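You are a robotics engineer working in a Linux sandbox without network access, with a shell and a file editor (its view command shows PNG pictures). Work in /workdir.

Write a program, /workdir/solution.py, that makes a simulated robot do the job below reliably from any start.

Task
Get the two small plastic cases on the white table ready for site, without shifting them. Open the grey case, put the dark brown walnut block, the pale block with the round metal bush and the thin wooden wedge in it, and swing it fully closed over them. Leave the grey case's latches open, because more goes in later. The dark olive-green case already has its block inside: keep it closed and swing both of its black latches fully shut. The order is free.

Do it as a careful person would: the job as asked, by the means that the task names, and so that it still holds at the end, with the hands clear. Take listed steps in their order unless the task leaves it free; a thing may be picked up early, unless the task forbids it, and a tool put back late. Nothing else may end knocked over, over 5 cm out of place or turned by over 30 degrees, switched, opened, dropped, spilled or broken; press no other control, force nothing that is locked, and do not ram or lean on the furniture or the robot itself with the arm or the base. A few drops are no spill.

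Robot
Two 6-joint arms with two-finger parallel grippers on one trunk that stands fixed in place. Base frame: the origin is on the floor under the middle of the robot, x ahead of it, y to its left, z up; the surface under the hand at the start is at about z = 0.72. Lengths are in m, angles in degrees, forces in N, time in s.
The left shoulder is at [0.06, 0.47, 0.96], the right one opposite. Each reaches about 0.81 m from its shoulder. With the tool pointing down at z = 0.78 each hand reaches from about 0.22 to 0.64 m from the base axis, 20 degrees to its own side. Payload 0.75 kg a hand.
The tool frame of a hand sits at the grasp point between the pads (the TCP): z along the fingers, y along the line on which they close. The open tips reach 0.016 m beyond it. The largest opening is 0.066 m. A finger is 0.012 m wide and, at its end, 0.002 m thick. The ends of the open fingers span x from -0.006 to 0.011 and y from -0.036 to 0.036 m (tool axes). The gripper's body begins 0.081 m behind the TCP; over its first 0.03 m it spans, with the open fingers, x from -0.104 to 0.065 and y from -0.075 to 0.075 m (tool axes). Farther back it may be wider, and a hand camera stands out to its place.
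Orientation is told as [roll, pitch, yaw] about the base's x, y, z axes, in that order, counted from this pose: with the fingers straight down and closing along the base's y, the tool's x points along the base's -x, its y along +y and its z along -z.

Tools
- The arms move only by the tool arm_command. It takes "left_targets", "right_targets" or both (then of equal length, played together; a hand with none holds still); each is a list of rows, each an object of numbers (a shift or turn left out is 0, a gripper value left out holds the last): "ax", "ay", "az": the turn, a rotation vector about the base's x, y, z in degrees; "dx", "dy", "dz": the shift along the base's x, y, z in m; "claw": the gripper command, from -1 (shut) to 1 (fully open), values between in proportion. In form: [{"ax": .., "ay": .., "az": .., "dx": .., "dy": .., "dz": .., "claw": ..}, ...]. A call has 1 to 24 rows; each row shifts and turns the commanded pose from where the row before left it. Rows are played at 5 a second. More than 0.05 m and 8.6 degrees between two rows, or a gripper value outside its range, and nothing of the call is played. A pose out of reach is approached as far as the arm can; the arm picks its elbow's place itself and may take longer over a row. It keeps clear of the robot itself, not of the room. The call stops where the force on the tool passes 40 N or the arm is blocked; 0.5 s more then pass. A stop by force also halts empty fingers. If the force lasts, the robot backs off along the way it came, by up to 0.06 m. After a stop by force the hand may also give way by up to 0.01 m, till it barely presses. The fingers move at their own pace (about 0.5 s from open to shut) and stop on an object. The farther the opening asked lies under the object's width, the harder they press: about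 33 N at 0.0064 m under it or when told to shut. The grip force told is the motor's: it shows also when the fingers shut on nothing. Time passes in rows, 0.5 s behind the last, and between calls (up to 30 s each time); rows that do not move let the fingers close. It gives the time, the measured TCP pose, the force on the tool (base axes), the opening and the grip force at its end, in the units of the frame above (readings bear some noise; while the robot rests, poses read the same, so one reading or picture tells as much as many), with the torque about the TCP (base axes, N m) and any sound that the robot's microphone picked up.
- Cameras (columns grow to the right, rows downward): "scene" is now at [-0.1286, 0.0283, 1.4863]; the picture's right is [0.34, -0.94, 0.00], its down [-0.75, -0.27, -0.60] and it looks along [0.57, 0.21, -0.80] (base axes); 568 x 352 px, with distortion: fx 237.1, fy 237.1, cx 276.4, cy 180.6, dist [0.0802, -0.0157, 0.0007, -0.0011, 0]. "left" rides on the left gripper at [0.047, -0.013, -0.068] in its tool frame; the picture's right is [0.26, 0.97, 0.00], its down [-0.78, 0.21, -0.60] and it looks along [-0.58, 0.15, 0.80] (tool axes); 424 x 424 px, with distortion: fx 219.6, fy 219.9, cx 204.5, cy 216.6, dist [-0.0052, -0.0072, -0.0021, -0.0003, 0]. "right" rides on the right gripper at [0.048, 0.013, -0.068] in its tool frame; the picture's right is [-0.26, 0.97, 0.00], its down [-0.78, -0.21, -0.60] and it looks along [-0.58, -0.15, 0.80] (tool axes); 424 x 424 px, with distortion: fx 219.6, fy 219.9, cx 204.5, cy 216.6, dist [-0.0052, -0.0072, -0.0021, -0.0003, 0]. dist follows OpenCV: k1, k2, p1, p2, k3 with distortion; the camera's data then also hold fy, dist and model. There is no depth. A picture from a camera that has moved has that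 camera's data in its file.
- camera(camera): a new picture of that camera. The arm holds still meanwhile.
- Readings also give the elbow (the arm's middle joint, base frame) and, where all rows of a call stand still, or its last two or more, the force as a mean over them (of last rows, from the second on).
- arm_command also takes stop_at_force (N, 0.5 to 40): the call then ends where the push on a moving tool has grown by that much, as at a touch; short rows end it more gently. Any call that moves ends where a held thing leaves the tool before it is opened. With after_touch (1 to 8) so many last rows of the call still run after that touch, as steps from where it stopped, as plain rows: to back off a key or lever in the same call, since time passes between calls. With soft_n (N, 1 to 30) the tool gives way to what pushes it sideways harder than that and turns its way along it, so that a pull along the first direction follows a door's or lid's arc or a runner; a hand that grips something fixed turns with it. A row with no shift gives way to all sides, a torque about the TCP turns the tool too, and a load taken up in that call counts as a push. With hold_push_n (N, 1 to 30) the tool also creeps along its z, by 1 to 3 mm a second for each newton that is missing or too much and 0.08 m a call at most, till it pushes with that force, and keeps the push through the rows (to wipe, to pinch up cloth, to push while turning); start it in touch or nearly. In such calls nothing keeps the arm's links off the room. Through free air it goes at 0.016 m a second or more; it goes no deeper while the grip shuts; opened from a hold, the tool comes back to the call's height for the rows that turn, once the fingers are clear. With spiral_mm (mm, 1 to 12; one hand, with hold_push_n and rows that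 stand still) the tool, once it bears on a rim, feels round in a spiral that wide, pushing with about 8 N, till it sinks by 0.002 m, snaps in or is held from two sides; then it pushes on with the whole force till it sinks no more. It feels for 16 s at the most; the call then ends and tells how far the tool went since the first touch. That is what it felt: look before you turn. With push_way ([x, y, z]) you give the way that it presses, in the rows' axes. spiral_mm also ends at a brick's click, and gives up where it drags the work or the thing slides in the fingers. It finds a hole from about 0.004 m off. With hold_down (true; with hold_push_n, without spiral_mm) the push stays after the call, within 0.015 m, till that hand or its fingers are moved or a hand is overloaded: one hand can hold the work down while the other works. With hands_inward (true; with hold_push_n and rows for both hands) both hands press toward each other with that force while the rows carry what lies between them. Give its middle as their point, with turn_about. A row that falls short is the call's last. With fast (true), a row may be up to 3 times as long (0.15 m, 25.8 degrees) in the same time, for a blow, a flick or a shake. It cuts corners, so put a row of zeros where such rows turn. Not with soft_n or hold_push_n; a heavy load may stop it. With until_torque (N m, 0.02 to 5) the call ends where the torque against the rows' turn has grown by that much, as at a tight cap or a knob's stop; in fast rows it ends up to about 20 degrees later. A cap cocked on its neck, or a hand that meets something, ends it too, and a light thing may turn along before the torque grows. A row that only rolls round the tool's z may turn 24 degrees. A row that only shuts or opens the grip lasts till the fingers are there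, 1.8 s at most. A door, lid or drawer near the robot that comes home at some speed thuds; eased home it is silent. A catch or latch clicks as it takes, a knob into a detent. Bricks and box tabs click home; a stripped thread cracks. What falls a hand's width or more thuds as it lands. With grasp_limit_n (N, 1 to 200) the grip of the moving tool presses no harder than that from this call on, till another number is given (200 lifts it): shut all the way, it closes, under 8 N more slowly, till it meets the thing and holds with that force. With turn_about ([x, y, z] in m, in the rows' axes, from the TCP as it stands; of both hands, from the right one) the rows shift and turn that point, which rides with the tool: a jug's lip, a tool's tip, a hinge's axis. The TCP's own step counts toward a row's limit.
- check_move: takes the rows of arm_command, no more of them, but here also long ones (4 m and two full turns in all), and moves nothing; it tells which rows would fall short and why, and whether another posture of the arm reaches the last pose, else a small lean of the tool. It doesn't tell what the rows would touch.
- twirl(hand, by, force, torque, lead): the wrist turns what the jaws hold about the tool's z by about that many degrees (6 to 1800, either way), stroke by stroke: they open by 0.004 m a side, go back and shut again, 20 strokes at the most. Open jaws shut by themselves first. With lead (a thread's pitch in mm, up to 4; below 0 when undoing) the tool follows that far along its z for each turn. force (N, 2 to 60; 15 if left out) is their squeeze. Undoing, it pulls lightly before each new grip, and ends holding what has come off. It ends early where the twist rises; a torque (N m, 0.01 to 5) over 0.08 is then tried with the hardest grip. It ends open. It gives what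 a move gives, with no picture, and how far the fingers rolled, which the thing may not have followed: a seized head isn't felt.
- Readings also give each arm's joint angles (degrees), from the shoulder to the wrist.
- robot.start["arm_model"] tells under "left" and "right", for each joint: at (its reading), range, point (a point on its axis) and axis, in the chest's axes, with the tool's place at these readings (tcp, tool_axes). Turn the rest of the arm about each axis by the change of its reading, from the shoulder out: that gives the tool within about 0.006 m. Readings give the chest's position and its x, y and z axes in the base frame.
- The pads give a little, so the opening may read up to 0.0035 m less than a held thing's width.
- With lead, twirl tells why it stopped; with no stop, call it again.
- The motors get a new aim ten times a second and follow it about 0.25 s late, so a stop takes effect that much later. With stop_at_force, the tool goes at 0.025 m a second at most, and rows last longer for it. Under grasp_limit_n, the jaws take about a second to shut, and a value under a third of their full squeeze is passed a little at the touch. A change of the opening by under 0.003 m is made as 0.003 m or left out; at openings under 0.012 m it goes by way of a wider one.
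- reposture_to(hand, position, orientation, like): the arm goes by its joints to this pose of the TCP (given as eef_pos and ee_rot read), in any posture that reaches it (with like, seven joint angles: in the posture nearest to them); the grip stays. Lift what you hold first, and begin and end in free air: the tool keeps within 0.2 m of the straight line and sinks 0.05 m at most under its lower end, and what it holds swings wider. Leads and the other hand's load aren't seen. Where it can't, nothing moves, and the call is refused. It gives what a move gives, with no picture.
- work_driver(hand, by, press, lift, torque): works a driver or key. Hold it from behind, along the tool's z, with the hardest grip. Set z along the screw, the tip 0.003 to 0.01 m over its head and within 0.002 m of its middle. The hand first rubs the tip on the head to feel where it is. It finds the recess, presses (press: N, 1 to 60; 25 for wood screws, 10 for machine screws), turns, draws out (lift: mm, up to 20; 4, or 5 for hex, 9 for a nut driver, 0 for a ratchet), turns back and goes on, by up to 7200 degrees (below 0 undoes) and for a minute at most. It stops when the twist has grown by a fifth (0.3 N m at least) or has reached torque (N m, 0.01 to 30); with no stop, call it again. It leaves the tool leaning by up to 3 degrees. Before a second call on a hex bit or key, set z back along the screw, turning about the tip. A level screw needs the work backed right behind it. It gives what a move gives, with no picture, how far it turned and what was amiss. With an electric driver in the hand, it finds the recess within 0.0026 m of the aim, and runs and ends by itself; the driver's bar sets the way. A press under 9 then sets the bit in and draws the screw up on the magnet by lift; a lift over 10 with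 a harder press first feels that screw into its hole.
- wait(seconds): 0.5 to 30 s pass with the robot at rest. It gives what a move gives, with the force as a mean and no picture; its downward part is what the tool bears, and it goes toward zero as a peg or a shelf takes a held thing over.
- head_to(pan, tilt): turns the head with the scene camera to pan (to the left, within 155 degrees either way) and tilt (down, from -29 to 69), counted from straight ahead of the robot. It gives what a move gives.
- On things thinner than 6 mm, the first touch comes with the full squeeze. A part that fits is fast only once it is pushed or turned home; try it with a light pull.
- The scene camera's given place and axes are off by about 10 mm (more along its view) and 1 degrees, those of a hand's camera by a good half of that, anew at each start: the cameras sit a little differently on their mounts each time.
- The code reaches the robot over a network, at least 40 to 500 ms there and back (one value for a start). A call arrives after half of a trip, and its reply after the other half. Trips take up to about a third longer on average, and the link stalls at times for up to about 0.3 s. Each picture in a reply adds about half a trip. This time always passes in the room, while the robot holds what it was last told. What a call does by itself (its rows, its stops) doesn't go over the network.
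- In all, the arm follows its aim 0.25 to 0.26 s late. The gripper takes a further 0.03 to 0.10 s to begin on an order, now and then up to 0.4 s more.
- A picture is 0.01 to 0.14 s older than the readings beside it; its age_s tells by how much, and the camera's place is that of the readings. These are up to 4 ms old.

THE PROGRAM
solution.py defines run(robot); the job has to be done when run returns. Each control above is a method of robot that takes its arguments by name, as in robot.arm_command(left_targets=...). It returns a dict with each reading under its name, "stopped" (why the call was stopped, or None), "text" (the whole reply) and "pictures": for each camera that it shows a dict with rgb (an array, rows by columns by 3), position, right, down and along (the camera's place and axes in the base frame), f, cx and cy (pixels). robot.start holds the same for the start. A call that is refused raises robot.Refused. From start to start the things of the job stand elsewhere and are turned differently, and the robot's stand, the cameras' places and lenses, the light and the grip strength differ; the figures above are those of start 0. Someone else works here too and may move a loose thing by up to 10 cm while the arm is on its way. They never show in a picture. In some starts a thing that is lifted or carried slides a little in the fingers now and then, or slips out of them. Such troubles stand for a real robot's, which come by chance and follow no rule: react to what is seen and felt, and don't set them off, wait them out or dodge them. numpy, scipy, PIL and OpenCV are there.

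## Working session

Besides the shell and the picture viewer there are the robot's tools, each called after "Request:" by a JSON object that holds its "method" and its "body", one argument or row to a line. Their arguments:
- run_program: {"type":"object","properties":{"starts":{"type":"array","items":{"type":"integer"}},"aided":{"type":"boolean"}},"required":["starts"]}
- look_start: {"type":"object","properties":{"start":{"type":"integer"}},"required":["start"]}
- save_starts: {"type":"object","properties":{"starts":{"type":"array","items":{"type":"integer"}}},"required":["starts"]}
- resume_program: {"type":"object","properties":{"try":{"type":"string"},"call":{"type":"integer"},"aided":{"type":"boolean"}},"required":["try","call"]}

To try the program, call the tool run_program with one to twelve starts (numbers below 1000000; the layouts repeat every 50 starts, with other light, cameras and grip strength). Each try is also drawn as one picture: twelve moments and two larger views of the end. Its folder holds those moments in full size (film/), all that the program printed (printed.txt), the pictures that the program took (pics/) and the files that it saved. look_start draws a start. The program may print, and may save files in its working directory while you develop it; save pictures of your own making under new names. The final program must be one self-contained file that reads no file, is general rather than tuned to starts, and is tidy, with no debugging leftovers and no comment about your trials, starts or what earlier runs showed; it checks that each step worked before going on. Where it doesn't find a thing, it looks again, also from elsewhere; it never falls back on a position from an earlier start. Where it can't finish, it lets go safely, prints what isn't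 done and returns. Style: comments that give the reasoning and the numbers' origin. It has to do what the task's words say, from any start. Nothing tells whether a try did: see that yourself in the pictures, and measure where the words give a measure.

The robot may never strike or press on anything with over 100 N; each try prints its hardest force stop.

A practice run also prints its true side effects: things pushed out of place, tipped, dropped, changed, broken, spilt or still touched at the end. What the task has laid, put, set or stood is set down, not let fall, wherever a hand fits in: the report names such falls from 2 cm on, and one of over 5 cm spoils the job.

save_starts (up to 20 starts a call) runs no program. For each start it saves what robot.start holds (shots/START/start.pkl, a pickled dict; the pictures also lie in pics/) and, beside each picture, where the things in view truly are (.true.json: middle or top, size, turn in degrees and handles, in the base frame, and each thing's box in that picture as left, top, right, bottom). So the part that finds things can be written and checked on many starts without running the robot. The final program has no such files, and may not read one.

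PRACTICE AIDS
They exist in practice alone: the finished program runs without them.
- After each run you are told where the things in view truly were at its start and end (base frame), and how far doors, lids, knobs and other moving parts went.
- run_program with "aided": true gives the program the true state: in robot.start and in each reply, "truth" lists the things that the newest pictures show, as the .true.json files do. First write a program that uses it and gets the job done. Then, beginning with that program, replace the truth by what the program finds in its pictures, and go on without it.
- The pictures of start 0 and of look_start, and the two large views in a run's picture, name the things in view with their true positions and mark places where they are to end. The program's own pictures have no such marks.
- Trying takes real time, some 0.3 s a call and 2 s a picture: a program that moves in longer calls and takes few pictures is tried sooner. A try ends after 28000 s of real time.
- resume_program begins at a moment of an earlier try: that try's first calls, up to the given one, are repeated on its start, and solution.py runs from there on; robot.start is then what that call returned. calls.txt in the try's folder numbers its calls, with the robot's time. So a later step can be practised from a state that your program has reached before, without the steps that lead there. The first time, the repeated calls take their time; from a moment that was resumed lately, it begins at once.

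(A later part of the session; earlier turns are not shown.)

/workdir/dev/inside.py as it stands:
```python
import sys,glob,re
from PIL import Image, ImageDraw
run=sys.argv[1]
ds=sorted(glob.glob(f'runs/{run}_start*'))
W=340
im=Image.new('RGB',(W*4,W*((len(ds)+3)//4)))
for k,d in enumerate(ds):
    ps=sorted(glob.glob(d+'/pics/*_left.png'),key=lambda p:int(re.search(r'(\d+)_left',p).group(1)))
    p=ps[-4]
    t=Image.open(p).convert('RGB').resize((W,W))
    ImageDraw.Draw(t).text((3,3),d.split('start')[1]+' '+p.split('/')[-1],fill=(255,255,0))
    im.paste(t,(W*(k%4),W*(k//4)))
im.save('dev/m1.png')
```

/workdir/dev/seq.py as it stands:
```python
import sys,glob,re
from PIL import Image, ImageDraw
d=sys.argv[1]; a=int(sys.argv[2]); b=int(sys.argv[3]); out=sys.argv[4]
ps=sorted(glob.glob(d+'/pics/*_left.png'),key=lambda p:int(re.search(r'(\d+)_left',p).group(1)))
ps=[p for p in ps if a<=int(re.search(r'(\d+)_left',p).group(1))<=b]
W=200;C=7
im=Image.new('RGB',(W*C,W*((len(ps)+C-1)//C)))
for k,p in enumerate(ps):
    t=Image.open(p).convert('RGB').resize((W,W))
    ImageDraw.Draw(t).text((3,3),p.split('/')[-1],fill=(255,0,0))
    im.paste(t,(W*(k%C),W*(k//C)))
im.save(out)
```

Request:
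{"method": "run_program", "body": {
  "starts": [5046,5047,5040,5044,5001,5009,5012,5014,5015,5016,5019,5045]
}}

```text
start 5046: the program ran to its end; ended at 326 s after 201 calls; force stops 0; side effects: none; picture: runs/059_start5046/film.png
truly, at the start (base frame, m): rough walnut block middle [0.342, 0.402, 0.74], turned 96.0 degrees; bushed block middle [0.306, 0.197, 0.74], turned -87.0 degrees; left latch middle [0.374, -0.02, 0.804], turned to 70.0 degrees (shut 0.0, open 70.0); right latch middle [0.374, -0.161, 0.804], turned to 70.0 degrees (shut 0.0, open 70.0); oak wedge middle [0.3, 0.09, 0.729], turned 90.0 degrees; right latch middle [0.364, 0.133, 0.765], turned to 70.0 degrees (shut 0.0, open 70.0); pull jig case lid middle [0.537, 0.205, 0.815], turned to -0.0 degrees (shut 0.0, open 105.0); brass bush middle [0.306, 0.197, 0.765], slid to 0.0 (shut 0.0, open 0.016); hinge jig case lid middle [0.548, -0.09, 0.854], turned to -0.0 degrees (shut 0.0, open 105.0); left latch middle [0.363, 0.274, 0.765], turned to 70.0 degrees (shut 0.0, open 70.0); shop rag middle [0.468, 0.151, 0.721], its own corners [[0.614, 0.04, 0.721], [0.572, 0.295, 0.721], [0.332, 0.26, 0.721], [0.373, 0.004, 0.721]], 100% lying open; pull jig case middle [0.519, 0.205, 0.757], turned -90.0 degrees; hinge jig case middle [0.529, -0.09, 0.776], turned -90.0 degrees; battery pack middle [0.712, 0.26, 0.758], turned 90.0 degrees; nut driver middle [0.335, 0.579, 0.853], turned 90.0 degrees
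truly, at the end (base frame, m): left latch middle [0.401, -0.02, 0.825], turned to 0.1 degrees (shut 0.0, open 70.0); right latch middle [0.401, -0.161, 0.824], turned to 0.0 degrees (shut 0.0, open 70.0); nut driver middle [0.335, 0.579, 0.853], turned 90.0 degrees; left latch middle [0.364, 0.274, 0.765], turned to 70.0 degrees (shut 0.0, open 70.0); right latch middle [0.364, 0.134, 0.765], turned to 70.0 degrees (shut 0.0, open 70.0); pull jig case lid middle [0.537, 0.204, 0.815], turned to -0.0 degrees (shut 0.0, open 105.0); hinge jig case lid middle [0.548, -0.09, 0.854], turned to -0.0 degrees (shut 0.0, open 105.0); pull jig case middle [0.519, 0.204, 0.757], turned -90.0 degrees; shop rag middle [0.468, 0.151, 0.721], its own corners [[0.614, 0.04, 0.721], [0.572, 0.295, 0.721], [0.332, 0.26, 0.721], [0.373, 0.004, 0.721]], 100% lying open; tool tote middle [0.399, 0.711, 0.888], turned 90.0 degrees; hinge jig case middle [0.529, -0.09, 0.776], turned -90.0 degrees; plywood strip middle [0.583, 0.593, 0.765], turned 95.0 degrees
truly, parts that move: left latch turns from 0 (shut) to 70 (open) degrees: 70 at the start, 0.1 to 70 on the way, 0.1 at the end; right latch turns from 0 (shut) to 70 (open) degrees: 70 at the start, 0 to 70 on the way, 0 at the end; right latch turns from 0 (shut) to 70 (open) degrees: 70 at the start, 70 to 70 on the way, 70 at the end; pull jig case lid turns from 0 (shut) to 105 (open) degrees: -0 at the start, -0 to 81.7 on the way, -0 at the end; brass bush slides from 0 (shut) to 16 (open) mm: 0 at the start, 0 to 0 on the way, 0 at the end; hinge jig case lid turns from 0 (shut) to 105 (open) degrees: -0 at the start, -0 to -0 on the way, -0 at the end; left latch turns from 0 (shut) to 70 (open) degrees: 70 at the start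, 70 to 70 on the way, 70 at the end; right latch turns from 0 (shut) to 70 (open) degrees: 70 at the start, 70 to 70 on the way, 70 at the end
Done.

start 5047: the program ran to its end; ended at 357 s after 204 calls; force stops 0; side effects: none; picture: runs/059_start5047/film.png
truly, at the start (base frame, m): rough walnut block middle [0.415, 0.358, 0.74], turned 126.0 degrees; bushed block middle [0.36, 0.164, 0.741], turned -77.0 degrees; left latch middle [0.424, -0.07, 0.804], turned to 70.0 degrees (shut 0.0, open 70.0); right latch middle [0.424, -0.21, 0.804], turned to 70.0 degrees (shut 0.0, open 70.0); oak wedge middle [0.362, 0.012, 0.729], turned -92.0 degrees; brass bush middle [0.359, 0.164, 0.765], slid to 0.0 (shut 0.0, open 0.016); right latch middle [0.414, 0.083, 0.765], turned to 70.0 degrees (shut 0.0, open 70.0); left latch middle [0.413, 0.224, 0.765], turned to 70.0 degrees (shut 0.0, open 70.0); pull jig case lid middle [0.587, 0.155, 0.815], turned to -0.0 degrees (shut 0.0, open 105.0); hinge jig case lid middle [0.598, -0.14, 0.854], turned to -0.0 degrees (shut 0.0, open 105.0); shop rag middle [0.518, 0.101, 0.721], its own corners [[0.664, -0.01, 0.721], [0.622, 0.245, 0.721], [0.382, 0.21, 0.721], [0.423, -0.045, 0.721]], 100% lying open; pull jig case middle [0.569, 0.155, 0.757], turned -90.0 degrees; hinge jig case middle [0.579, -0.14, 0.776], turned -90.0 degrees; nut driver middle [0.385, 0.529, 0.853], turned 90.0 degrees
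truly, at the end (base frame, m): left latch middle [0.451, -0.07, 0.825], turned to 0.1 degrees (shut 0.0, open 70.0); right latch middle [0.451, -0.211, 0.824], turned to 0.0 degrees (shut 0.0, open 70.0); nut driver middle [0.385, 0.529, 0.853], turned 90.0 degrees; left latch middle [0.413, 0.221, 0.765], turned to 70.0 degrees (shut 0.0, open 70.0); hinge jig case lid middle [0.598, -0.14, 0.854], turned to -0.0 degrees (shut 0.0, open 105.0); right latch middle [0.415, 0.081, 0.765], turned to 70.0 degrees (shut 0.0, open 70.0); tool tote middle [0.448, 0.662, 0.888], turned 90.0 degrees; pull jig case lid middle [0.587, 0.155, 0.815], turned to -0.0 degrees (shut 0.0, open 105.0); screwdriver middle [0.502, 0.663, 0.74], turned 90.0 degrees; hinge jig case middle [0.58, -0.14, 0.776], turned -90.0 degrees; pull jig case middle [0.569, 0.154, 0.757], turned -89.0 degrees
truly, parts that move: left latch turns from 0 (shut) to 70 (open) degrees: 70 at the start, 0.1 to 70 on the way, 0.1 at the end; right latch turns from 0 (shut) to 70 (open) degrees: 70 at the start, 0 to 70 on the way, 0 at the end; brass bush slides from 0 (shut) to 16 (open) mm: 0 at the start, 0 to 0 on the way, 0 at the end; right latch turns from 0 (shut) to 70 (open) degrees: 70 at the start, 70 to 70 on the way, 70 at the end; left latch turns from 0 (shut) to 70 (open) degrees: 70 at the start, 70 to 70 on the way, 70 at the end; pull jig case lid turns from 0 (shut) to 105 (open) degrees: -0 at the start, -0 to 81.7 on the way, -0 at the end; hinge jig case lid turns from 0 (shut) to 105 (open) degrees: -0 at the start, -0 to -0 on the way, -0 at the end; right latch turns from 0 (shut) to 70 (open) degrees: 70 at the start, 70 to 70 on the way, 70 at the end
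Done.

start 5040: the program ran to its end; ended at 357 s after 205 calls; force stops 0; side effects: none; picture: runs/059_start5040/film.png
truly, at the start (base frame, m): rough walnut block middle [0.437, 0.359, 0.74], turned 177.0 degrees; bushed block middle [0.359, 0.246, 0.741], turned 93.0 degrees; left latch middle [0.424, -0.07, 0.804], turned to 70.0 degrees (shut 0.0, open 70.0); right latch middle [0.424, -0.21, 0.804], turned to 70.0 degrees (shut 0.0, open 70.0); oak wedge middle [0.35, 0.04, 0.729], turned 90.0 degrees; left latch middle [0.413, 0.224, 0.765], turned to 70.0 degrees (shut 0.0, open 70.0); brass bush middle [0.359, 0.247, 0.765], slid to 0.0 (shut 0.0, open 0.016); right latch middle [0.415, 0.083, 0.765], turned to 70.0 degrees (shut 0.0, open 70.0); pull jig case lid middle [0.587, 0.155, 0.815], turned to -0.0 degrees (shut 0.0, open 105.0); shop rag middle [0.518, 0.101, 0.721], its own corners [[0.664, -0.01, 0.721], [0.622, 0.245, 0.721], [0.382, 0.21, 0.721], [0.423, -0.045, 0.721]], 100% lying open; pull jig case middle [0.569, 0.155, 0.757], turned -90.0 degrees; nut driver middle [0.385, 0.529, 0.853], turned 90.0 degrees; hinge jig case lid middle [0.598, -0.14, 0.854], turned to -0.0 degrees (shut 0.0, open 105.0)
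truly, at the end (base frame, m): left latch middle [0.451, -0.07, 0.825], turned to 0.1 degrees (shut 0.0, open 70.0); right latch middle [0.451, -0.211, 0.824], turned to 0.0 degrees (shut 0.0, open 70.0); nut driver middle [0.385, 0.529, 0.853], turned 90.0 degrees; left latch middle [0.412, 0.223, 0.765], turned to 70.0 degrees (shut 0.0, open 70.0); right latch middle [0.413, 0.082, 0.765], turned to 70.0 degrees (shut 0.0, open 70.0); hinge jig case lid middle [0.598, -0.14, 0.854], turned to -0.0 degrees (shut 0.0, open 105.0); tool tote middle [0.448, 0.662, 0.888], turned 90.0 degrees; pull jig case lid middle [0.586, 0.155, 0.815], turned to -0.0 degrees (shut 0.0, open 105.0); screwdriver middle [0.502, 0.663, 0.74], turned 90.0 degrees; pull jig case middle [0.567, 0.155, 0.757], turned -89.0 degrees; hinge jig case middle [0.58, -0.14, 0.776], turned -90.0 degrees
truly, parts that move: left latch turns from 0 (shut) to 70 (open) degrees: 70 at the start, 0.1 to 70 on the way, 0.1 at the end; right latch turns from 0 (shut) to 70 (open) degrees: 70 at the start, 0 to 70 on the way, 0 at the end; left latch turns from 0 (shut) to 70 (open) degrees: 70 at the start, 70 to 70 on the way, 70 at the end; brass bush slides from 0 (shut) to 16 (open) mm: 0 at the start, 0 to 0 on the way, 0 at the end; right latch turns from 0 (shut) to 70 (open) degrees: 70 at the start, 70 to 70 on the way, 70 at the end; pull jig case lid turns from 0 (shut) to 105 (open) degrees: -0 at the start, -0 to 82.3 on the way, -0 at the end; hinge jig case lid turns from 0 (shut) to 105 (open) degrees: -0 at the start, -0 to -0 on the way, -0 at the end; right latch turns from 0 (shut) to 70 (open) degrees: 70 at the start, 70 to 70 on the way, 70 at the end
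Done.

start 5044: the program ran to its end; ended at 490 s after 232 calls; force stops 0; side effects: none; picture: runs/059_start5044/film.png
truly, at the start (base frame, m): rough walnut block middle [0.39, 0.405, 0.74], turned 151.0 degrees; bushed block middle [0.355, 0.25, 0.741], turned 90.0 degrees; left latch middle [0.424, -0.02, 0.804], turned to 70.0 degrees (shut 0.0, open 70.0); right latch middle [0.424, -0.161, 0.804], turned to 70.0 degrees (shut 0.0, open 70.0); oak wedge middle [0.362, 0.119, 0.729], turned -92.0 degrees; brass bush middle [0.354, 0.25, 0.765], slid to 0.0 (shut 0.0, open 0.016); left latch middle [0.414, 0.274, 0.765], turned to 70.0 degrees (shut 0.0, open 70.0); right latch middle [0.415, 0.133, 0.765], turned to 70.0 degrees (shut 0.0, open 70.0); pull jig case lid middle [0.587, 0.205, 0.815], turned to -0.0 degrees (shut 0.0, open 105.0); hinge jig case lid middle [0.598, -0.09, 0.854], turned to -0.0 degrees (shut 0.0, open 105.0); shop rag middle [0.518, 0.151, 0.721], its own corners [[0.664, 0.04, 0.721], [0.622, 0.295, 0.721], [0.382, 0.26, 0.721], [0.423, 0.004, 0.721]], 100% lying open; pull jig case middle [0.569, 0.205, 0.757], turned -90.0 degrees; hinge jig case middle [0.579, -0.09, 0.776], turned -90.0 degrees; nut driver middle [0.385, 0.579, 0.853], turned 90.0 degrees
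truly, at the end (base frame, m): left latch middle [0.451, -0.02, 0.825], turned to 0.1 degrees (shut 0.0, open 70.0); right latch middle [0.451, -0.161, 0.824], turned to 0.0 degrees (shut 0.0, open 70.0); nut driver middle [0.385, 0.579, 0.853], turned 90.0 degrees; left latch middle [0.412, 0.274, 0.765], turned to 70.0 degrees (shut 0.0, open 70.0); right latch middle [0.414, 0.133, 0.765], turned to 70.0 degrees (shut 0.0, open 70.0); pull jig case lid middle [0.586, 0.205, 0.815], turned to -0.0 degrees (shut 0.0, open 105.0); hinge jig case lid middle [0.598, -0.09, 0.854], turned to -0.0 degrees (shut 0.0, open 105.0); pull jig case middle [0.568, 0.205, 0.757], turned -89.0 degrees; shop rag middle [0.518, 0.151, 0.721], its own corners [[0.664, 0.04, 0.721], [0.622, 0.295, 0.721], [0.382, 0.26, 0.721], [0.423, 0.004, 0.721]], 100% lying open; tool tote middle [0.449, 0.711, 0.888], turned 90.0 degrees
truly, parts that move: left latch turns from 0 (shut) to 70 (open) degrees: 70 at the start, 0.1 to 70 on the way, 0.1 at the end; right latch turns from 0 (shut) to 70 (open) degrees: 70 at the start, 0 to 70 on the way, 0 at the end; brass bush slides from 0 (shut) to 16 (open) mm: 0 at the start, 0 to 0 on the way, 0 at the end; left latch turns from 0 (shut) to 70 (open) degrees: 70 at the start, 70 to 70 on the way, 70 at the end; right latch turns from 0 (shut) to 70 (open) degrees: 70 at the start, 70 to 70 on the way, 70 at the end; pull jig case lid turns from 0 (shut) to 105 (open) degrees: -0 at the start, -0 to 81.2 on the way, -0 at the end; hinge jig case lid turns from 0 (shut) to 105 (open) degrees: -0 at the start, -0 to -0 on the way, -0 at the end; right latch turns from 0 (shut) to 70 (open) degrees: 70 at the start, 70 to 70 on the way, 70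 at the end
Done.

start 5001: the program ran to its end; ended at 516 s after 290 calls; force stops 0; side effects: none; picture: runs/059_start5001/film.png
truly, at the start (base frame, m): rough walnut block middle [0.327, 0.39, 0.74], turned 96.0 degrees; bushed block middle [0.3, 0.198, 0.741], turned 3.0 degrees; left latch middle [0.374, -0.02, 0.804], turned to 70.0 degrees (shut 0.0, open 70.0); right latch middle [0.374, -0.161, 0.804], turned to 70.0 degrees (shut 0.0, open 70.0); oak wedge middle [0.3, 0.09, 0.729], turned 90.0 degrees; hinge jig case lid middle [0.548, -0.09, 0.854], turned to -0.0 degrees (shut 0.0, open 105.0); hinge jig case middle [0.529, -0.09, 0.776], turned -90.0 degrees; brass bush middle [0.3, 0.198, 0.765], slid to 0.0 (shut 0.0, open 0.016); right latch middle [0.364, 0.133, 0.765], turned to 70.0 degrees (shut 0.0, open 70.0); left latch middle [0.363, 0.274, 0.765], turned to 70.0 degrees (shut 0.0, open 70.0); pull jig case lid middle [0.537, 0.205, 0.815], turned to -0.0 degrees (shut 0.0, open 105.0); shop rag middle [0.468, 0.151, 0.721], its own corners [[0.614, 0.04, 0.721], [0.572, 0.295, 0.721], [0.332, 0.26, 0.721], [0.373, 0.004, 0.721]], 100% lying open; pull jig case middle [0.519, 0.205, 0.757], turned -90.0 degrees; nut driver middle [0.335, 0.579, 0.853], turned 90.0 degrees
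truly, at the end (base frame, m): left latch middle [0.401, -0.02, 0.825], turned to 0.1 degrees (shut 0.0, open 70.0); right latch middle [0.401, -0.161, 0.824], turned to 0.0 degrees (shut 0.0, open 70.0); nut driver middle [0.335, 0.579, 0.853], turned 90.0 degrees; left latch middle [0.362, 0.274, 0.765], turned to 70.0 degrees (shut 0.0, open 70.0); right latch middle [0.363, 0.134, 0.765], turned to 70.0 degrees (shut 0.0, open 70.0); pull jig case lid middle [0.536, 0.204, 0.815], turned to -0.0 degrees (shut 0.0, open 105.0); hinge jig case lid middle [0.548, -0.09, 0.854], turned to -0.0 degrees (shut 0.0, open 105.0); pull jig case middle [0.518, 0.204, 0.757], turned -90.0 degrees; shop rag middle [0.468, 0.151, 0.721], its own corners [[0.614, 0.04, 0.721], [0.572, 0.295, 0.721], [0.332, 0.26, 0.721], [0.373, 0.004, 0.721]], 100% lying open; tool tote middle [0.399, 0.711, 0.888], turned 90.0 degrees; screwdriver middle [0.421, 0.712, 0.74], turned 90.0 degrees; hinge jig case middle [0.529, -0.09, 0.776], turned -90.0 degrees; screwdriver middle [0.453, 0.712, 0.74], turned 90.0 degrees; plywood strip middle [0.583, 0.593, 0.765], turned 95.0 degrees
truly, parts that move: left latch turns from 0 (shut) to 70 (open) degrees: 70 at the start, 0.1 to 70 on the way, 0.1 at the end; right latch turns from 0 (shut) to 70 (open) degrees: 70 at the start, 0 to 70 on the way, 0 at the end; hinge jig case lid turns from 0 (shut) to 105 (open) degrees: -0 at the start, -0 to -0 on the way, -0 at the end; brass bush slides from 0 (shut) to 16 (open) mm: 0 at the start, 0 to 0 on the way, 0 at the end; right latch turns from 0 (shut) to 70 (open) degrees: 70 at the start, 70 to 70 on the way, 70 at the end; left latch turns from 0 (shut) to 70 (open) degrees: 70 at the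 start, 70 to 70 on the way, 70 at the end; pull jig case lid turns from 0 (shut) to 105 (open) degrees: -0 at the start, -0 to 82.1 on the way, -0 at the end; right latch turns from 0 (shut) to 70 (open) degrees: 70 at the start, 70 to 70 on the way, 70 at the end
A step failed: the left arm was stopped: stopped in row 7 (left hand): the held thing left the tool; the commanded pose is now the measured one.
A step failed: the left arm was stopped: stopped in row 8 (left hand): the held thing left the tool; the commanded pose is now the measured one.
Done.

start 5009: the program ran to its end; ended at 345 s after 211 calls; force stops 0; side effects: none; picture: runs/059_start5009/film.png
truly, at the start (base frame, m): rough walnut block middle [0.421, 0.381, 0.74], turned -167.0 degrees; bushed block middle [0.301, 0.272, 0.74], turned -86.0 degrees; left latch middle [0.374, -0.02, 0.804], turned to 70.0 degrees (shut 0.0, open 70.0); right latch middle [0.374, -0.161, 0.804], turned to 70.0 degrees (shut 0.0, open 70.0); oak wedge middle [0.308, 0.123, 0.729], turned 100.0 degrees; pull jig case lid middle [0.537, 0.205, 0.815], turned to -0.0 degrees (shut 0.0, open 105.0); right latch middle [0.364, 0.133, 0.765], turned to 70.0 degrees (shut 0.0, open 70.0); hinge jig case lid middle [0.548, -0.09, 0.854], turned to -0.0 degrees (shut 0.0, open 105.0); left latch middle [0.363, 0.274, 0.765], turned to 70.0 degrees (shut 0.0, open 70.0); brass bush middle [0.301, 0.272, 0.765], slid to 0.0 (shut 0.0, open 0.016); pull jig case middle [0.519, 0.205, 0.757], turned -90.0 degrees; shop rag middle [0.468, 0.151, 0.721], its own corners [[0.614, 0.04, 0.721], [0.572, 0.295, 0.721], [0.333, 0.26, 0.721], [0.373, 0.004, 0.721]], 100% lying open; hinge jig case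 middle [0.529, -0.09, 0.776], turned -90.0 degrees; nut driver middle [0.335, 0.579, 0.853], turned 90.0 degrees; battery pack middle [0.712, 0.26, 0.758], turned 90.0 degrees
truly, at the end (base frame, m): left latch middle [0.401, -0.02, 0.825], turned to 0.1 degrees (shut 0.0, open 70.0); right latch middle [0.401, -0.161, 0.824], turned to 0.0 degrees (shut 0.0, open 70.0); nut driver middle [0.335, 0.579, 0.853], turned 90.0 degrees; left latch middle [0.363, 0.272, 0.765], turned to 70.0 degrees (shut 0.0, open 70.0); right latch middle [0.365, 0.131, 0.765], turned to 70.0 degrees (shut 0.0, open 70.0); pull jig case lid middle [0.537, 0.204, 0.815], turned to -0.0 degrees (shut 0.0, open 105.0); hinge jig case lid middle [0.548, -0.09, 0.854], turned to -0.0 degrees (shut 0.0, open 105.0); pull jig case middle [0.519, 0.204, 0.757], turned -89.0 degrees; shop rag middle [0.468, 0.151, 0.721], its own corners [[0.614, 0.04, 0.721], [0.572, 0.295, 0.721], [0.332, 0.26, 0.721], [0.373, 0.004, 0.721]], 100% lying open; tool tote middle [0.399, 0.711, 0.888], turned 90.0 degrees; hinge jig case middle [0.529, -0.09, 0.776], turned -90.0 degrees
truly, parts that move: left latch turns from 0 (shut) to 70 (open) degrees: 70 at the start, 0.1 to 70 on the way, 0.1 at the end; right latch turns from 0 (shut) to 70 (open) degrees: 70 at the start, 0 to 70 on the way, 0 at the end; pull jig case lid turns from 0 (shut) to 105 (open) degrees: -0 at the start, -0 to 81.5 on the way, -0 at the end; right latch turns from 0 (shut) to 70 (open) degrees: 70 at the start, 70 to 70 on the way, 70 at the end; hinge jig case lid turns from 0 (shut) to 105 (open) degrees: -0 at the start, -0 to -0 on the way, -0 at the end; left latch turns from 0 (shut) to 70 (open) degrees: 70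 at the start, 70 to 70 on the way, 70 at the end; brass bush slides from 0 (shut) to 16 (open) mm: 0 at the start, 0 to 0 on the way, 0 at the end; right latch turns from 0 (shut) to 70 (open) degrees: 70 at the start, 70 to 70 on the way, 70 at the end
Done.

start 5012: the program ran to its end; ended at 329 s after 198 calls; force stops 0; side effects: none; picture: runs/059_start5012/film.png
truly, at the start (base frame, m): rough walnut block middle [0.415, 0.429, 0.74], turned -154.0 degrees; bushed block middle [0.305, 0.3, 0.741], turned 90.0 degrees; left latch middle [0.374, 0.03, 0.804], turned to 70.0 degrees (shut 0.0, open 70.0); right latch middle [0.374, -0.11, 0.804], turned to 70.0 degrees (shut 0.0, open 70.0); oak wedge middle [0.312, 0.093, 0.729], turned 95.0 degrees; hinge jig case lid middle [0.548, -0.04, 0.854], turned to -0.0 degrees (shut 0.0, open 105.0); brass bush middle [0.304, 0.3, 0.765], slid to 0.0 (shut 0.0, open 0.016); right latch middle [0.364, 0.183, 0.765], turned to 70.0 degrees (shut 0.0, open 70.0); left latch middle [0.363, 0.324, 0.765], turned to 70.0 degrees (shut 0.0, open 70.0); pull jig case lid middle [0.537, 0.255, 0.815], turned to -0.0 degrees (shut 0.0, open 105.0); hinge jig case middle [0.529, -0.04, 0.776], turned -90.0 degrees; shop rag middle [0.468, 0.201, 0.721], its own corners [[0.613, 0.09, 0.721], [0.572, 0.345, 0.721], [0.332, 0.31, 0.721], [0.373, 0.055, 0.721]], 100% lying open; pull jig case middle [0.519, 0.255, 0.757], turned -90.0 degrees; nut driver middle [0.335, 0.629, 0.853], turned 90.0 degrees
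truly, at the end (base frame, m): left latch middle [0.401, 0.03, 0.825], turned to 0.1 degrees (shut 0.0, open 70.0); right latch middle [0.401, -0.111, 0.824], turned to 0.0 degrees (shut 0.0, open 70.0); left latch middle [0.364, 0.324, 0.765], turned to 70.0 degrees (shut 0.0, open 70.0); nut driver middle [0.335, 0.629, 0.853], turned 90.0 degrees; right latch middle [0.364, 0.184, 0.765], turned to 70.0 degrees (shut 0.0, open 70.0); pull jig case lid middle [0.538, 0.255, 0.815], turned to -0.0 degrees (shut 0.0, open 105.0); pull jig case middle [0.519, 0.255, 0.757], turned -90.0 degrees; shop rag middle [0.468, 0.201, 0.721], its own corners [[0.614, 0.09, 0.721], [0.572, 0.345, 0.721], [0.332, 0.31, 0.721], [0.373, 0.055, 0.721]], 100% lying open; hinge jig case lid middle [0.548, -0.04, 0.854], turned to -0.0 degrees (shut 0.0, open 105.0)
truly, parts that move: left latch turns from 0 (shut) to 70 (open) degrees: 70 at the start, 0.1 to 70 on the way, 0.1 at the end; right latch turns from 0 (shut) to 70 (open) degrees: 70 at the start, 0 to 70 on the way, 0 at the end; hinge jig case lid turns from 0 (shut) to 105 (open) degrees: -0 at the start, -0 to -0 on the way, -0 at the end; brass bush slides from 0 (shut) to 16 (open) mm: 0 at the start, 0 to 0 on the way, 0 at the end; right latch turns from 0 (shut) to 70 (open) degrees: 70 at the start, 70 to 70 on the way, 70 at the end; left latch turns from 0 (shut) to 70 (open) degrees: 70 at the start, 70 to 70 on the way, 70 at the end; pull jig case lid turns from 0 (shut) to 105 (open) degrees: -0 at the start, -0 to 81.8 on the way, -0 at the end; right latch turns from 0 (shut) to 70 (open) degrees: 25.3 at the start, 0.1 to 25.3 on the way, 0.1 at the end
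Done.

start 5014: the program ran to its end; ended at 497 s after 271 calls; force stops 0; side effects: none; picture: runs/059_start5014/film.png
truly, at the start (base frame, m): rough walnut block middle [0.344, 0.4, 0.74], turned -179.0 degrees; bushed block middle [0.308, 0.305, 0.74], turned 79.0 degrees; left latch middle [0.374, -0.02, 0.804], turned to 70.0 degrees (shut 0.0, open 70.0); right latch middle [0.374, -0.16, 0.804], turned to 70.0 degrees (shut 0.0, open 70.0); oak wedge middle [0.3, 0.109, 0.729], turned 108.0 degrees; hinge jig case lid middle [0.548, -0.09, 0.854], turned to -0.0 degrees (shut 0.0, open 105.0); right latch middle [0.364, 0.133, 0.765], turned to 70.0 degrees (shut 0.0, open 70.0); left latch middle [0.363, 0.274, 0.765], turned to 70.0 degrees (shut 0.0, open 70.0); pull jig case lid middle [0.537, 0.205, 0.815], turned to -0.0 degrees (shut 0.0, open 105.0); brass bush middle [0.308, 0.305, 0.765], slid to 0.0 (shut 0.0, open 0.016); hinge jig case middle [0.529, -0.09, 0.776], turned -90.0 degrees; shop rag middle [0.468, 0.151, 0.721], its own corners [[0.613, 0.04, 0.721], [0.572, 0.295, 0.721], [0.332, 0.26, 0.721], [0.373, 0.005, 0.721]], 100% lying open; pull jig case middle [0.519, 0.205, 0.757], turned -90.0 degrees
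truly, at the end (base frame, m): left latch middle [0.401, -0.02, 0.825], turned to 0.1 degrees (shut 0.0, open 70.0); right latch middle [0.401, -0.161, 0.824], turned to 0.0 degrees (shut 0.0, open 70.0); nut driver middle [0.335, 0.579, 0.853], turned 90.0 degrees; left latch middle [0.361, 0.272, 0.765], turned to 70.0 degrees (shut 0.0, open 70.0); right latch middle [0.364, 0.132, 0.765], turned to 70.0 degrees (shut 0.0, open 70.0); pull jig case lid middle [0.536, 0.205, 0.815], turned to -0.0 degrees (shut 0.0, open 105.0); hinge jig case lid middle [0.548, -0.09, 0.854], turned to -0.0 degrees (shut 0.0, open 105.0); pull jig case middle [0.518, 0.204, 0.757], turned -89.0 degrees; shop rag middle [0.468, 0.151, 0.721], its own corners [[0.614, 0.04, 0.721], [0.572, 0.295, 0.721], [0.332, 0.26, 0.721], [0.373, 0.005, 0.721]], 100% lying open; tool tote middle [0.398, 0.712, 0.888], turned 90.0 degrees; hinge jig case middle [0.53, -0.09, 0.776], turned -90.0 degrees; screwdriver middle [0.42, 0.713, 0.74], turned 90.0 degrees; screwdriver middle [0.452, 0.713, 0.74], turned 90.0 degrees
truly, parts that move: left latch turns from 0 (shut) to 70 (open) degrees: 70 at the start, 0.1 to 70 on the way, 0.1 at the end; right latch turns from 0 (shut) to 70 (open) degrees: 70 at the start, 0 to 70 on the way, 0 at the end; hinge jig case lid turns from 0 (shut) to 105 (open) degrees: -0 at the start, -0 to -0 on the way, -0 at the end; right latch turns from 0 (shut) to 70 (open) degrees: 70 at the start, 70 to 70 on the way, 70 at the end; left latch turns from 0 (shut) to 70 (open) degrees: 70 at the start, 70 to 70 on the way, 70 at the end; pull jig case lid turns from 0 (shut) to 105 (open) degrees: -0 at the start, -0 to 81.1 on the way, -0 at the end; brass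 bush slides from 0 (shut) to 16 (open) mm: 0 at the start, 0 to 0 on the way, 0 at the end; right latch turns from 0 (shut) to 70 (open) degrees: 18.8 at the start, 0.1 to 18.8 on the way, 0.1 at the end
A step failed: the wedge could not be set down in the case.
Done.

start 5015: the program ran to its end; ended at 342 s after 209 calls; force stops 0; side effects: none; picture: runs/059_start5015/film.png
truly, at the start (base frame, m): rough walnut block middle [0.435, 0.406, 0.74], turned 171.0 degrees; bushed block middle [0.355, 0.269, 0.741], turned 178.0 degrees; left latch middle [0.424, -0.02, 0.804], turned to 70.0 degrees (shut 0.0, open 70.0); right latch middle [0.424, -0.16, 0.804], turned to 70.0 degrees (shut 0.0, open 70.0); oak wedge middle [0.35, 0.09, 0.729], turned 90.0 degrees; brass bush middle [0.354, 0.269, 0.765], slid to 0.0 (shut 0.0, open 0.016); left latch middle [0.414, 0.274, 0.765], turned to 69.8 degrees (shut 0.0, open 70.0); right latch middle [0.415, 0.133, 0.765], turned to 70.0 degrees (shut 0.0, open 70.0); hinge jig case lid middle [0.598, -0.09, 0.854], turned to -0.0 degrees (shut 0.0, open 105.0); pull jig case lid middle [0.587, 0.205, 0.815], turned to -0.0 degrees (shut 0.0, open 105.0); hinge jig case middle [0.579, -0.09, 0.776], turned -90.0 degrees; shop rag middle [0.518, 0.151, 0.721], its own corners [[0.663, 0.04, 0.721], [0.622, 0.295, 0.721], [0.382, 0.26, 0.721], [0.423, 0.005, 0.721]], 100% lying open; pull jig case middle [0.569, 0.205, 0.757], turned -90.0 degrees; nut driver middle [0.385, 0.579, 0.853], turned 90.0 degrees
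truly, at the end (base frame, m): left latch middle [0.451, -0.02, 0.825], turned to 0.1 degrees (shut 0.0, open 70.0); right latch middle [0.451, -0.161, 0.824], turned to 0.0 degrees (shut 0.0, open 70.0); nut driver middle [0.385, 0.579, 0.853], turned 90.0 degrees; left latch middle [0.413, 0.273, 0.766], turned to 67.4 degrees (shut 0.0, open 70.0); right latch middle [0.415, 0.132, 0.765], turned to 70.0 degrees (shut 0.0, open 70.0); pull jig case lid middle [0.587, 0.205, 0.815], turned to -0.0 degrees (shut 0.0, open 105.0); hinge jig case lid middle [0.598, -0.09, 0.854], turned to -0.0 degrees (shut 0.0, open 105.0); pull jig case middle [0.569, 0.204, 0.757], turned -89.0 degrees; shop rag middle [0.518, 0.151, 0.721], its own corners [[0.663, 0.04, 0.721], [0.622, 0.295, 0.721], [0.382, 0.26, 0.721], [0.423, 0.005, 0.721]], 100% lying open; tool tote middle [0.448, 0.712, 0.888], turned 90.0 degrees
truly, parts that move: left latch turns from 0 (shut) to 70 (open) degrees: 70 at the start, 0.1 to 70 on the way, 0.1 at the end; right latch turns from 0 (shut) to 70 (open) degrees: 70 at the start, 0 to 70 on the way, 0 at the end; brass bush slides from 0 (shut) to 16 (open) mm: 0 at the start, 0 to 0 on the way, 0 at the end; left latch turns from 0 (shut) to 70 (open) degrees: 69.8 at the start, 67.2 to 69.8 on the way, 67.2 at the end; right latch turns from 0 (shut) to 70 (open) degrees: 70 at the start, 70 to 70 on the way, 70 at the end; hinge jig case lid turns from 0 (shut) to 105 (open) degrees: -0 at the start, -0 to -0 on the way, -0 at the end; pull jig case lid turns from 0 (shut) to 105 (open) degrees: -0 at the start, -0 to 82.1 on the way, -0 at the end; right latch turns from 0 (shut) to 70 (open) degrees: 0.1 at the start, 0.1 to 0.1 on the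 way, 0.1 at the end
Done.

start 5016: the program ran to its end; ended at 338 s after 192 calls; force stops 0; side effects: none; picture: runs/059_start5016/film.png
truly, at the start (base frame, m): rough walnut block middle [0.365, 0.447, 0.74], turned 145.0 degrees; bushed block middle [0.308, 0.267, 0.741], turned 74.0 degrees; left latch middle [0.374, 0.03, 0.804], turned to 70.0 degrees (shut 0.0, open 70.0); right latch middle [0.374, -0.111, 0.804], turned to 70.0 degrees (shut 0.0, open 70.0); oak wedge middle [0.291, 0.017, 0.729], turned -157.0 degrees; pull jig case lid middle [0.537, 0.255, 0.815], turned to -0.0 degrees (shut 0.0, open 105.0); left latch middle [0.363, 0.324, 0.765], turned to 70.0 degrees (shut 0.0, open 70.0); hinge jig case lid middle [0.548, -0.04, 0.854], turned to -0.0 degrees (shut 0.0, open 105.0); pull jig case middle [0.519, 0.255, 0.757], turned -90.0 degrees; brass bush middle [0.307, 0.267, 0.765], slid to 0.0 (shut 0.0, open 0.016); right latch middle [0.364, 0.183, 0.765], turned to 70.0 degrees (shut 0.0, open 70.0); nut driver middle [0.335, 0.629, 0.853], turned 90.0 degrees; shop rag middle [0.468, 0.201, 0.721], its own corners [[0.614, 0.09, 0.721], [0.572, 0.345, 0.721], [0.332, 0.31, 0.721], [0.373, 0.054, 0.721]], 100% lying open; hinge jig case middle [0.529, -0.04, 0.776], turned -90.0 degrees; battery pack middle [0.712, 0.31, 0.758], turned 90.0 degrees; plywood strip middle [0.583, 0.643, 0.765], turned 95.0 degrees
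truly, at the end (base frame, m): left latch middle [0.398, 0.03, 0.825], turned to 0.0 degrees (shut 0.0, open 70.0); right latch middle [0.399, -0.111, 0.824], turned to 0.0 degrees (shut 0.0, open 70.0); left latch middle [0.363, 0.324, 0.765], turned to 70.0 degrees (shut 0.0, open 70.0); nut driver middle [0.335, 0.629, 0.853], turned 90.0 degrees; right latch middle [0.363, 0.184, 0.765], turned to 70.0 degrees (shut 0.0, open 70.0); pull jig case lid middle [0.536, 0.254, 0.815], turned to -0.0 degrees (shut 0.0, open 105.0); pull jig case middle [0.518, 0.254, 0.757], turned -90.0 degrees; shop rag middle [0.468, 0.201, 0.721], its own corners [[0.614, 0.09, 0.721], [0.572, 0.345, 0.721], [0.332, 0.31, 0.721], [0.373, 0.054, 0.721]], 100% lying open; hinge jig case lid middle [0.546, -0.04, 0.854], turned to -0.0 degrees (shut 0.0, open 105.0)
truly, parts that move: left latch turns from 0 (shut) to 70 (open) degrees: 70 at the start, 15.4 to 70 on the way, 15.4 at the end; right latch turns from 0 (shut) to 70 (open) degrees: 70 at the start, 0.1 to 70 on the way, 0.1 at the end; pull jig case lid turns from 0 (shut) to 105 (open) degrees: -0 at the start, -0 to 81.5 on the way, -0 at the end; left latch turns from 0 (shut) to 70 (open) degrees: 70 at the start, 70 to 70 on the way, 70 at the end; hinge jig case lid turns from 0 (shut) to 105 (open) degrees: -0 at the start, -0 to -0 on the way, -0 at the end; brass bush slides from 0 (shut) to 16 (open) mm: 0 at the start, 0 to 0 on the way, 0 at the end; right latch turns from 0 (shut) to 70 (open) degrees: 70 at the start, 70 to 70 on the way, 70 at the end; left latch turns from 0 (shut) to 70 (open) degrees: 0.1 at the start, 0 to 0.1 on the way, 0 at the end
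Done.

start 5019: the program ran to its end; ended at 400 s after 212 calls; force stops 0; side effects: none; picture: runs/059_start5019/film.png
truly, at the start (base frame, m): rough walnut block middle [0.363, 0.443, 0.74], turned 7.0 degrees; bushed block middle [0.305, 0.3, 0.741], turned 90.0 degrees; left latch middle [0.374, 0.03, 0.804], turned to 70.0 degrees (shut 0.0, open 70.0); right latch middle [0.374, -0.111, 0.804], turned to 70.0 degrees (shut 0.0, open 70.0); oak wedge middle [0.308, 0.131, 0.729], turned -98.0 degrees; pull jig case lid middle [0.537, 0.255, 0.815], turned to -0.0 degrees (shut 0.0, open 105.0); left latch middle [0.364, 0.324, 0.765], turned to 70.0 degrees (shut 0.0, open 70.0); right latch middle [0.365, 0.183, 0.765], turned to 70.0 degrees (shut 0.0, open 70.0); brass bush middle [0.304, 0.3, 0.765], slid to 0.0 (shut 0.0, open 0.016); pull jig case middle [0.519, 0.255, 0.757], turned -90.0 degrees; shop rag middle [0.468, 0.201, 0.721], its own corners [[0.614, 0.09, 0.721], [0.572, 0.345, 0.721], [0.332, 0.31, 0.721], [0.373, 0.054, 0.721]], 100% lying open; hinge jig case lid middle [0.548, -0.04, 0.854], turned to -0.0 degrees (shut 0.0, open 105.0); nut driver middle [0.335, 0.629, 0.853], turned 90.0 degrees; battery pack middle [0.712, 0.31, 0.758], turned 90.0 degrees; hinge jig case middle [0.529, -0.04, 0.776], turned -90.0 degrees
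truly, at the end (base frame, m): left latch middle [0.401, 0.03, 0.825], turned to 0.1 degrees (shut 0.0, open 70.0); right latch middle [0.401, -0.111, 0.824], turned to 0.0 degrees (shut 0.0, open 70.0); left latch middle [0.361, 0.325, 0.765], turned to 70.0 degrees (shut 0.0, open 70.0); nut driver middle [0.335, 0.629, 0.853], turned 90.0 degrees; right latch middle [0.362, 0.184, 0.765], turned to 70.0 degrees (shut 0.0, open 70.0); pull jig case lid middle [0.535, 0.256, 0.815], turned to -0.0 degrees (shut 0.0, open 105.0); pull jig case middle [0.517, 0.256, 0.757], turned -90.0 degrees; shop rag middle [0.468, 0.201, 0.721], its own corners [[0.614, 0.09, 0.721], [0.572, 0.345, 0.721], [0.332, 0.31, 0.721], [0.373, 0.054, 0.721]], 100% lying open; hinge jig case lid middle [0.548, -0.04, 0.854], turned to -0.0 degrees (shut 0.0, open 105.0)
truly, parts that move: left latch turns from 0 (shut) to 70 (open) degrees: 70 at the start, 0.1 to 70 on the way, 0.1 at the end; right latch turns from 0 (shut) to 70 (open) degrees: 70 at the start, 0 to 70 on the way, 0 at the end; pull jig case lid turns from 0 (shut) to 105 (open) degrees: -0 at the start, -0 to 81.7 on the way, -0 at the end; left latch turns from 0 (shut) to 70 (open) degrees: 70 at the start, 70 to 70 on the way, 70 at the end; right latch turns from 0 (shut) to 70 (open) degrees: 70 at the start, 70 to 70 on the way, 70 at the end; brass bush slides from 0 (shut) to 16 (open) mm: 0 at the start, 0 to 0 on the way, 0 at the end; hinge jig case lid turns from 0 (shut) to 105 (open) degrees: -0 at the start, -0 to -0 on the way, -0 at the end; right latch turns from 0 (shut) to 70 (open) degrees: 70 at the start, 70 to 70 on the way, 70 at the end
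Done.

start 5045: the program ran to its end; ended at 405 s after 220 calls; force stops 0; side effects: none; picture: runs/059_start5045/film.png
truly, at the start (base frame, m): rough walnut block middle [0.434, 0.397, 0.74], turned 32.0 degrees; bushed block middle [0.313, 0.231, 0.741], turned 89.0 degrees; left latch middle [0.374, -0.02, 0.804], turned to 70.0 degrees (shut 0.0, open 70.0); right latch middle [0.374, -0.161, 0.804], turned to 70.0 degrees (shut 0.0, open 70.0); oak wedge middle [0.3, 0.09, 0.729], turned 90.0 degrees; hinge jig case lid middle [0.548, -0.09, 0.854], turned to -0.0 degrees (shut 0.0, open 105.0); right latch middle [0.365, 0.133, 0.765], turned to 70.0 degrees (shut 0.0, open 70.0); pull jig case lid middle [0.537, 0.205, 0.815], turned to -0.0 degrees (shut 0.0, open 105.0); brass bush middle [0.312, 0.231, 0.766], slid to 0.0 (shut 0.0, open 0.016); left latch middle [0.364, 0.274, 0.765], turned to 69.7 degrees (shut 0.0, open 70.0); hinge jig case middle [0.529, -0.09, 0.776], turned -90.0 degrees; shop rag middle [0.468, 0.151, 0.721], its own corners [[0.613, 0.04, 0.721], [0.572, 0.295, 0.721], [0.332, 0.26, 0.721], [0.373, 0.004, 0.721]], 100% lying open; pull jig case middle [0.519, 0.205, 0.757], turned -90.0 degrees; nut driver middle [0.335, 0.579, 0.853], turned 90.0 degrees; battery pack middle [0.712, 0.26, 0.758], turned 90.0 degrees
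truly, at the end (base frame, m): left latch middle [0.401, -0.02, 0.825], turned to 0.1 degrees (shut 0.0, open 70.0); right latch middle [0.401, -0.161, 0.824], turned to 0.0 degrees (shut 0.0, open 70.0); nut driver middle [0.335, 0.579, 0.853], turned 90.0 degrees; left latch middle [0.359, 0.274, 0.765], turned to 70.0 degrees (shut 0.0, open 70.0); right latch middle [0.363, 0.133, 0.765], turned to 70.0 degrees (shut 0.0, open 70.0); pull jig case lid middle [0.534, 0.208, 0.815], turned to -0.0 degrees (shut 0.0, open 105.0); hinge jig case lid middle [0.548, -0.09, 0.854], turned to -0.0 degrees (shut 0.0, open 105.0); pull jig case middle [0.516, 0.208, 0.757], turned -88.0 degrees; shop rag middle [0.468, 0.151, 0.721], its own corners [[0.613, 0.04, 0.721], [0.572, 0.295, 0.721], [0.332, 0.26, 0.721], [0.373, 0.004, 0.721]], 100% lying open; tool tote middle [0.399, 0.711, 0.888], turned 90.0 degrees; hinge jig case middle [0.529, -0.09, 0.776], turned -90.0 degrees; screwdriver middle [0.421, 0.712, 0.74], turned 90.0 degrees; screwdriver middle [0.453, 0.712, 0.74], turned 90.0 degrees
truly, parts that move: left latch turns from 0 (shut) to 70 (open) degrees: 70 at the start, 0.1 to 70 on the way, 0.1 at the end; right latch turns from 0 (shut) to 70 (open) degrees: 70 at the start, 0 to 70 on the way, 0 at the end; hinge jig case lid turns from 0 (shut) to 105 (open) degrees: -0 at the start, -0 to -0 on the way, -0 at the end; right latch turns from 0 (shut) to 70 (open) degrees: 70 at the start, 70 to 70 on the way, 70 at the end; pull jig case lid turns from 0 (shut) to 105 (open) degrees: -0 at the start, -0 to 81.8 on the way, -0 at the end; brass bush slides from 0 (shut) to 16 (open) mm: 0 at the start, 0 to 0 on the way, 0 at the end; left latch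 turns from 0 (shut) to 70 (open) degrees: 69.7 at the start, 69.7 to 69.7 on the way, 69.7 at the end; right latch turns from 0 (shut) to 70 (open) degrees: 61.3 at the start, 61.3 to 61.3 on the way, 61.3 at the end
Done.
```

```bash
cd /workdir && grep -n -i -E "trial|earlier run|practice|debug|truth|aided|open\(|pickle|imwrite|\.save|start [0-9]|TODO" solution.py; grep -n "^import\|^from" solution.py; awk 'length>120' solution.py | wc -l; sed -n 1,40p solution.py
```

```text
879:            trials = chance.multivariate_normal(change, cloud, 400)
880:            cells = np.rint(2 * (trials @ slopes.T + reach)).astype(int).clip(0, 4 * reach)
881:            doubt = (((state - guess) / spread + trials) ** 2).sum(1)
882:            best = trials[np.argsort(-(table[rows, cells] @ weights) * (1 - 0.01 * doubt))[:16]]
16:import contextlib
17:import copy
18:import functools
19:import itertools
21:import cv2
22:import numpy as np
23:from scipy.ndimage import gaussian_filter1d
24:from scipy.spatial import ConvexHull
25:from scipy.spatial.transform import Rotation
0
"""Pack three wooden pieces into the grey case and close it, and latch the olive case.

The arms read their poses several degrees wrong, while the jaws clear a block by only 3 mm a side.
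So the program first takes pictures with both hand cameras from many places, and calibrates the
arms on them. It finds the cases and the pieces by fitting the edges of their shapes to these
pictures, and fits them again from close by before it touches one.

The right hand swings the olive case's latches shut. The left hand opens the grey case, sets the
pieces down in it and closes it; a piece with no room for the fingers beside it is pushed clear
first. The cases are light and stand loose, so lid and latches are led along their arcs. Each step
is checked by picture, grip or sound; after one that fails, the hand draws back, looks the table
over again and goes on from what it sees.

A pose is a pair (place, axes) in the base frame. Lengths are in m, except where mm are named.
"""
import contextlib
import copy
import functools
import itertools

import cv2
import numpy as np
from scipy.ndimage import gaussian_filter1d
from scipy.spatial import ConvexHull
from scipy.spatial.transform import Rotation

UP = np.array([0.0, 0.0, 1.0])
TOOL_DOWN = np.diag([-1.0, 1.0, -1.0])      # the tool's axes at roll = pitch = yaw = 0
FULL_GAP = 0.066                            # the jaws' largest opening and the table's height, as the task gives them
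TABLE = 0.72


class Trouble(Exception):
    """A step that did not work; the text says what was seen."""


def turn(vector):
    """Rotation matrix of a rotation vector in radians."""
    return cv2.Rodrigues(np.asarray(vector, float))[0]
```

```bash
cd /workdir && python3 dev/inside.py 059; python3 dev/seq.py runs/059_start5001 105 320 dev/m2.png; python3 dev/seq.py runs/059_start5014 105 240 dev/m3.png; cmp solution.py runs/059_start5001/solution.py && echo same
```

```text
same
```

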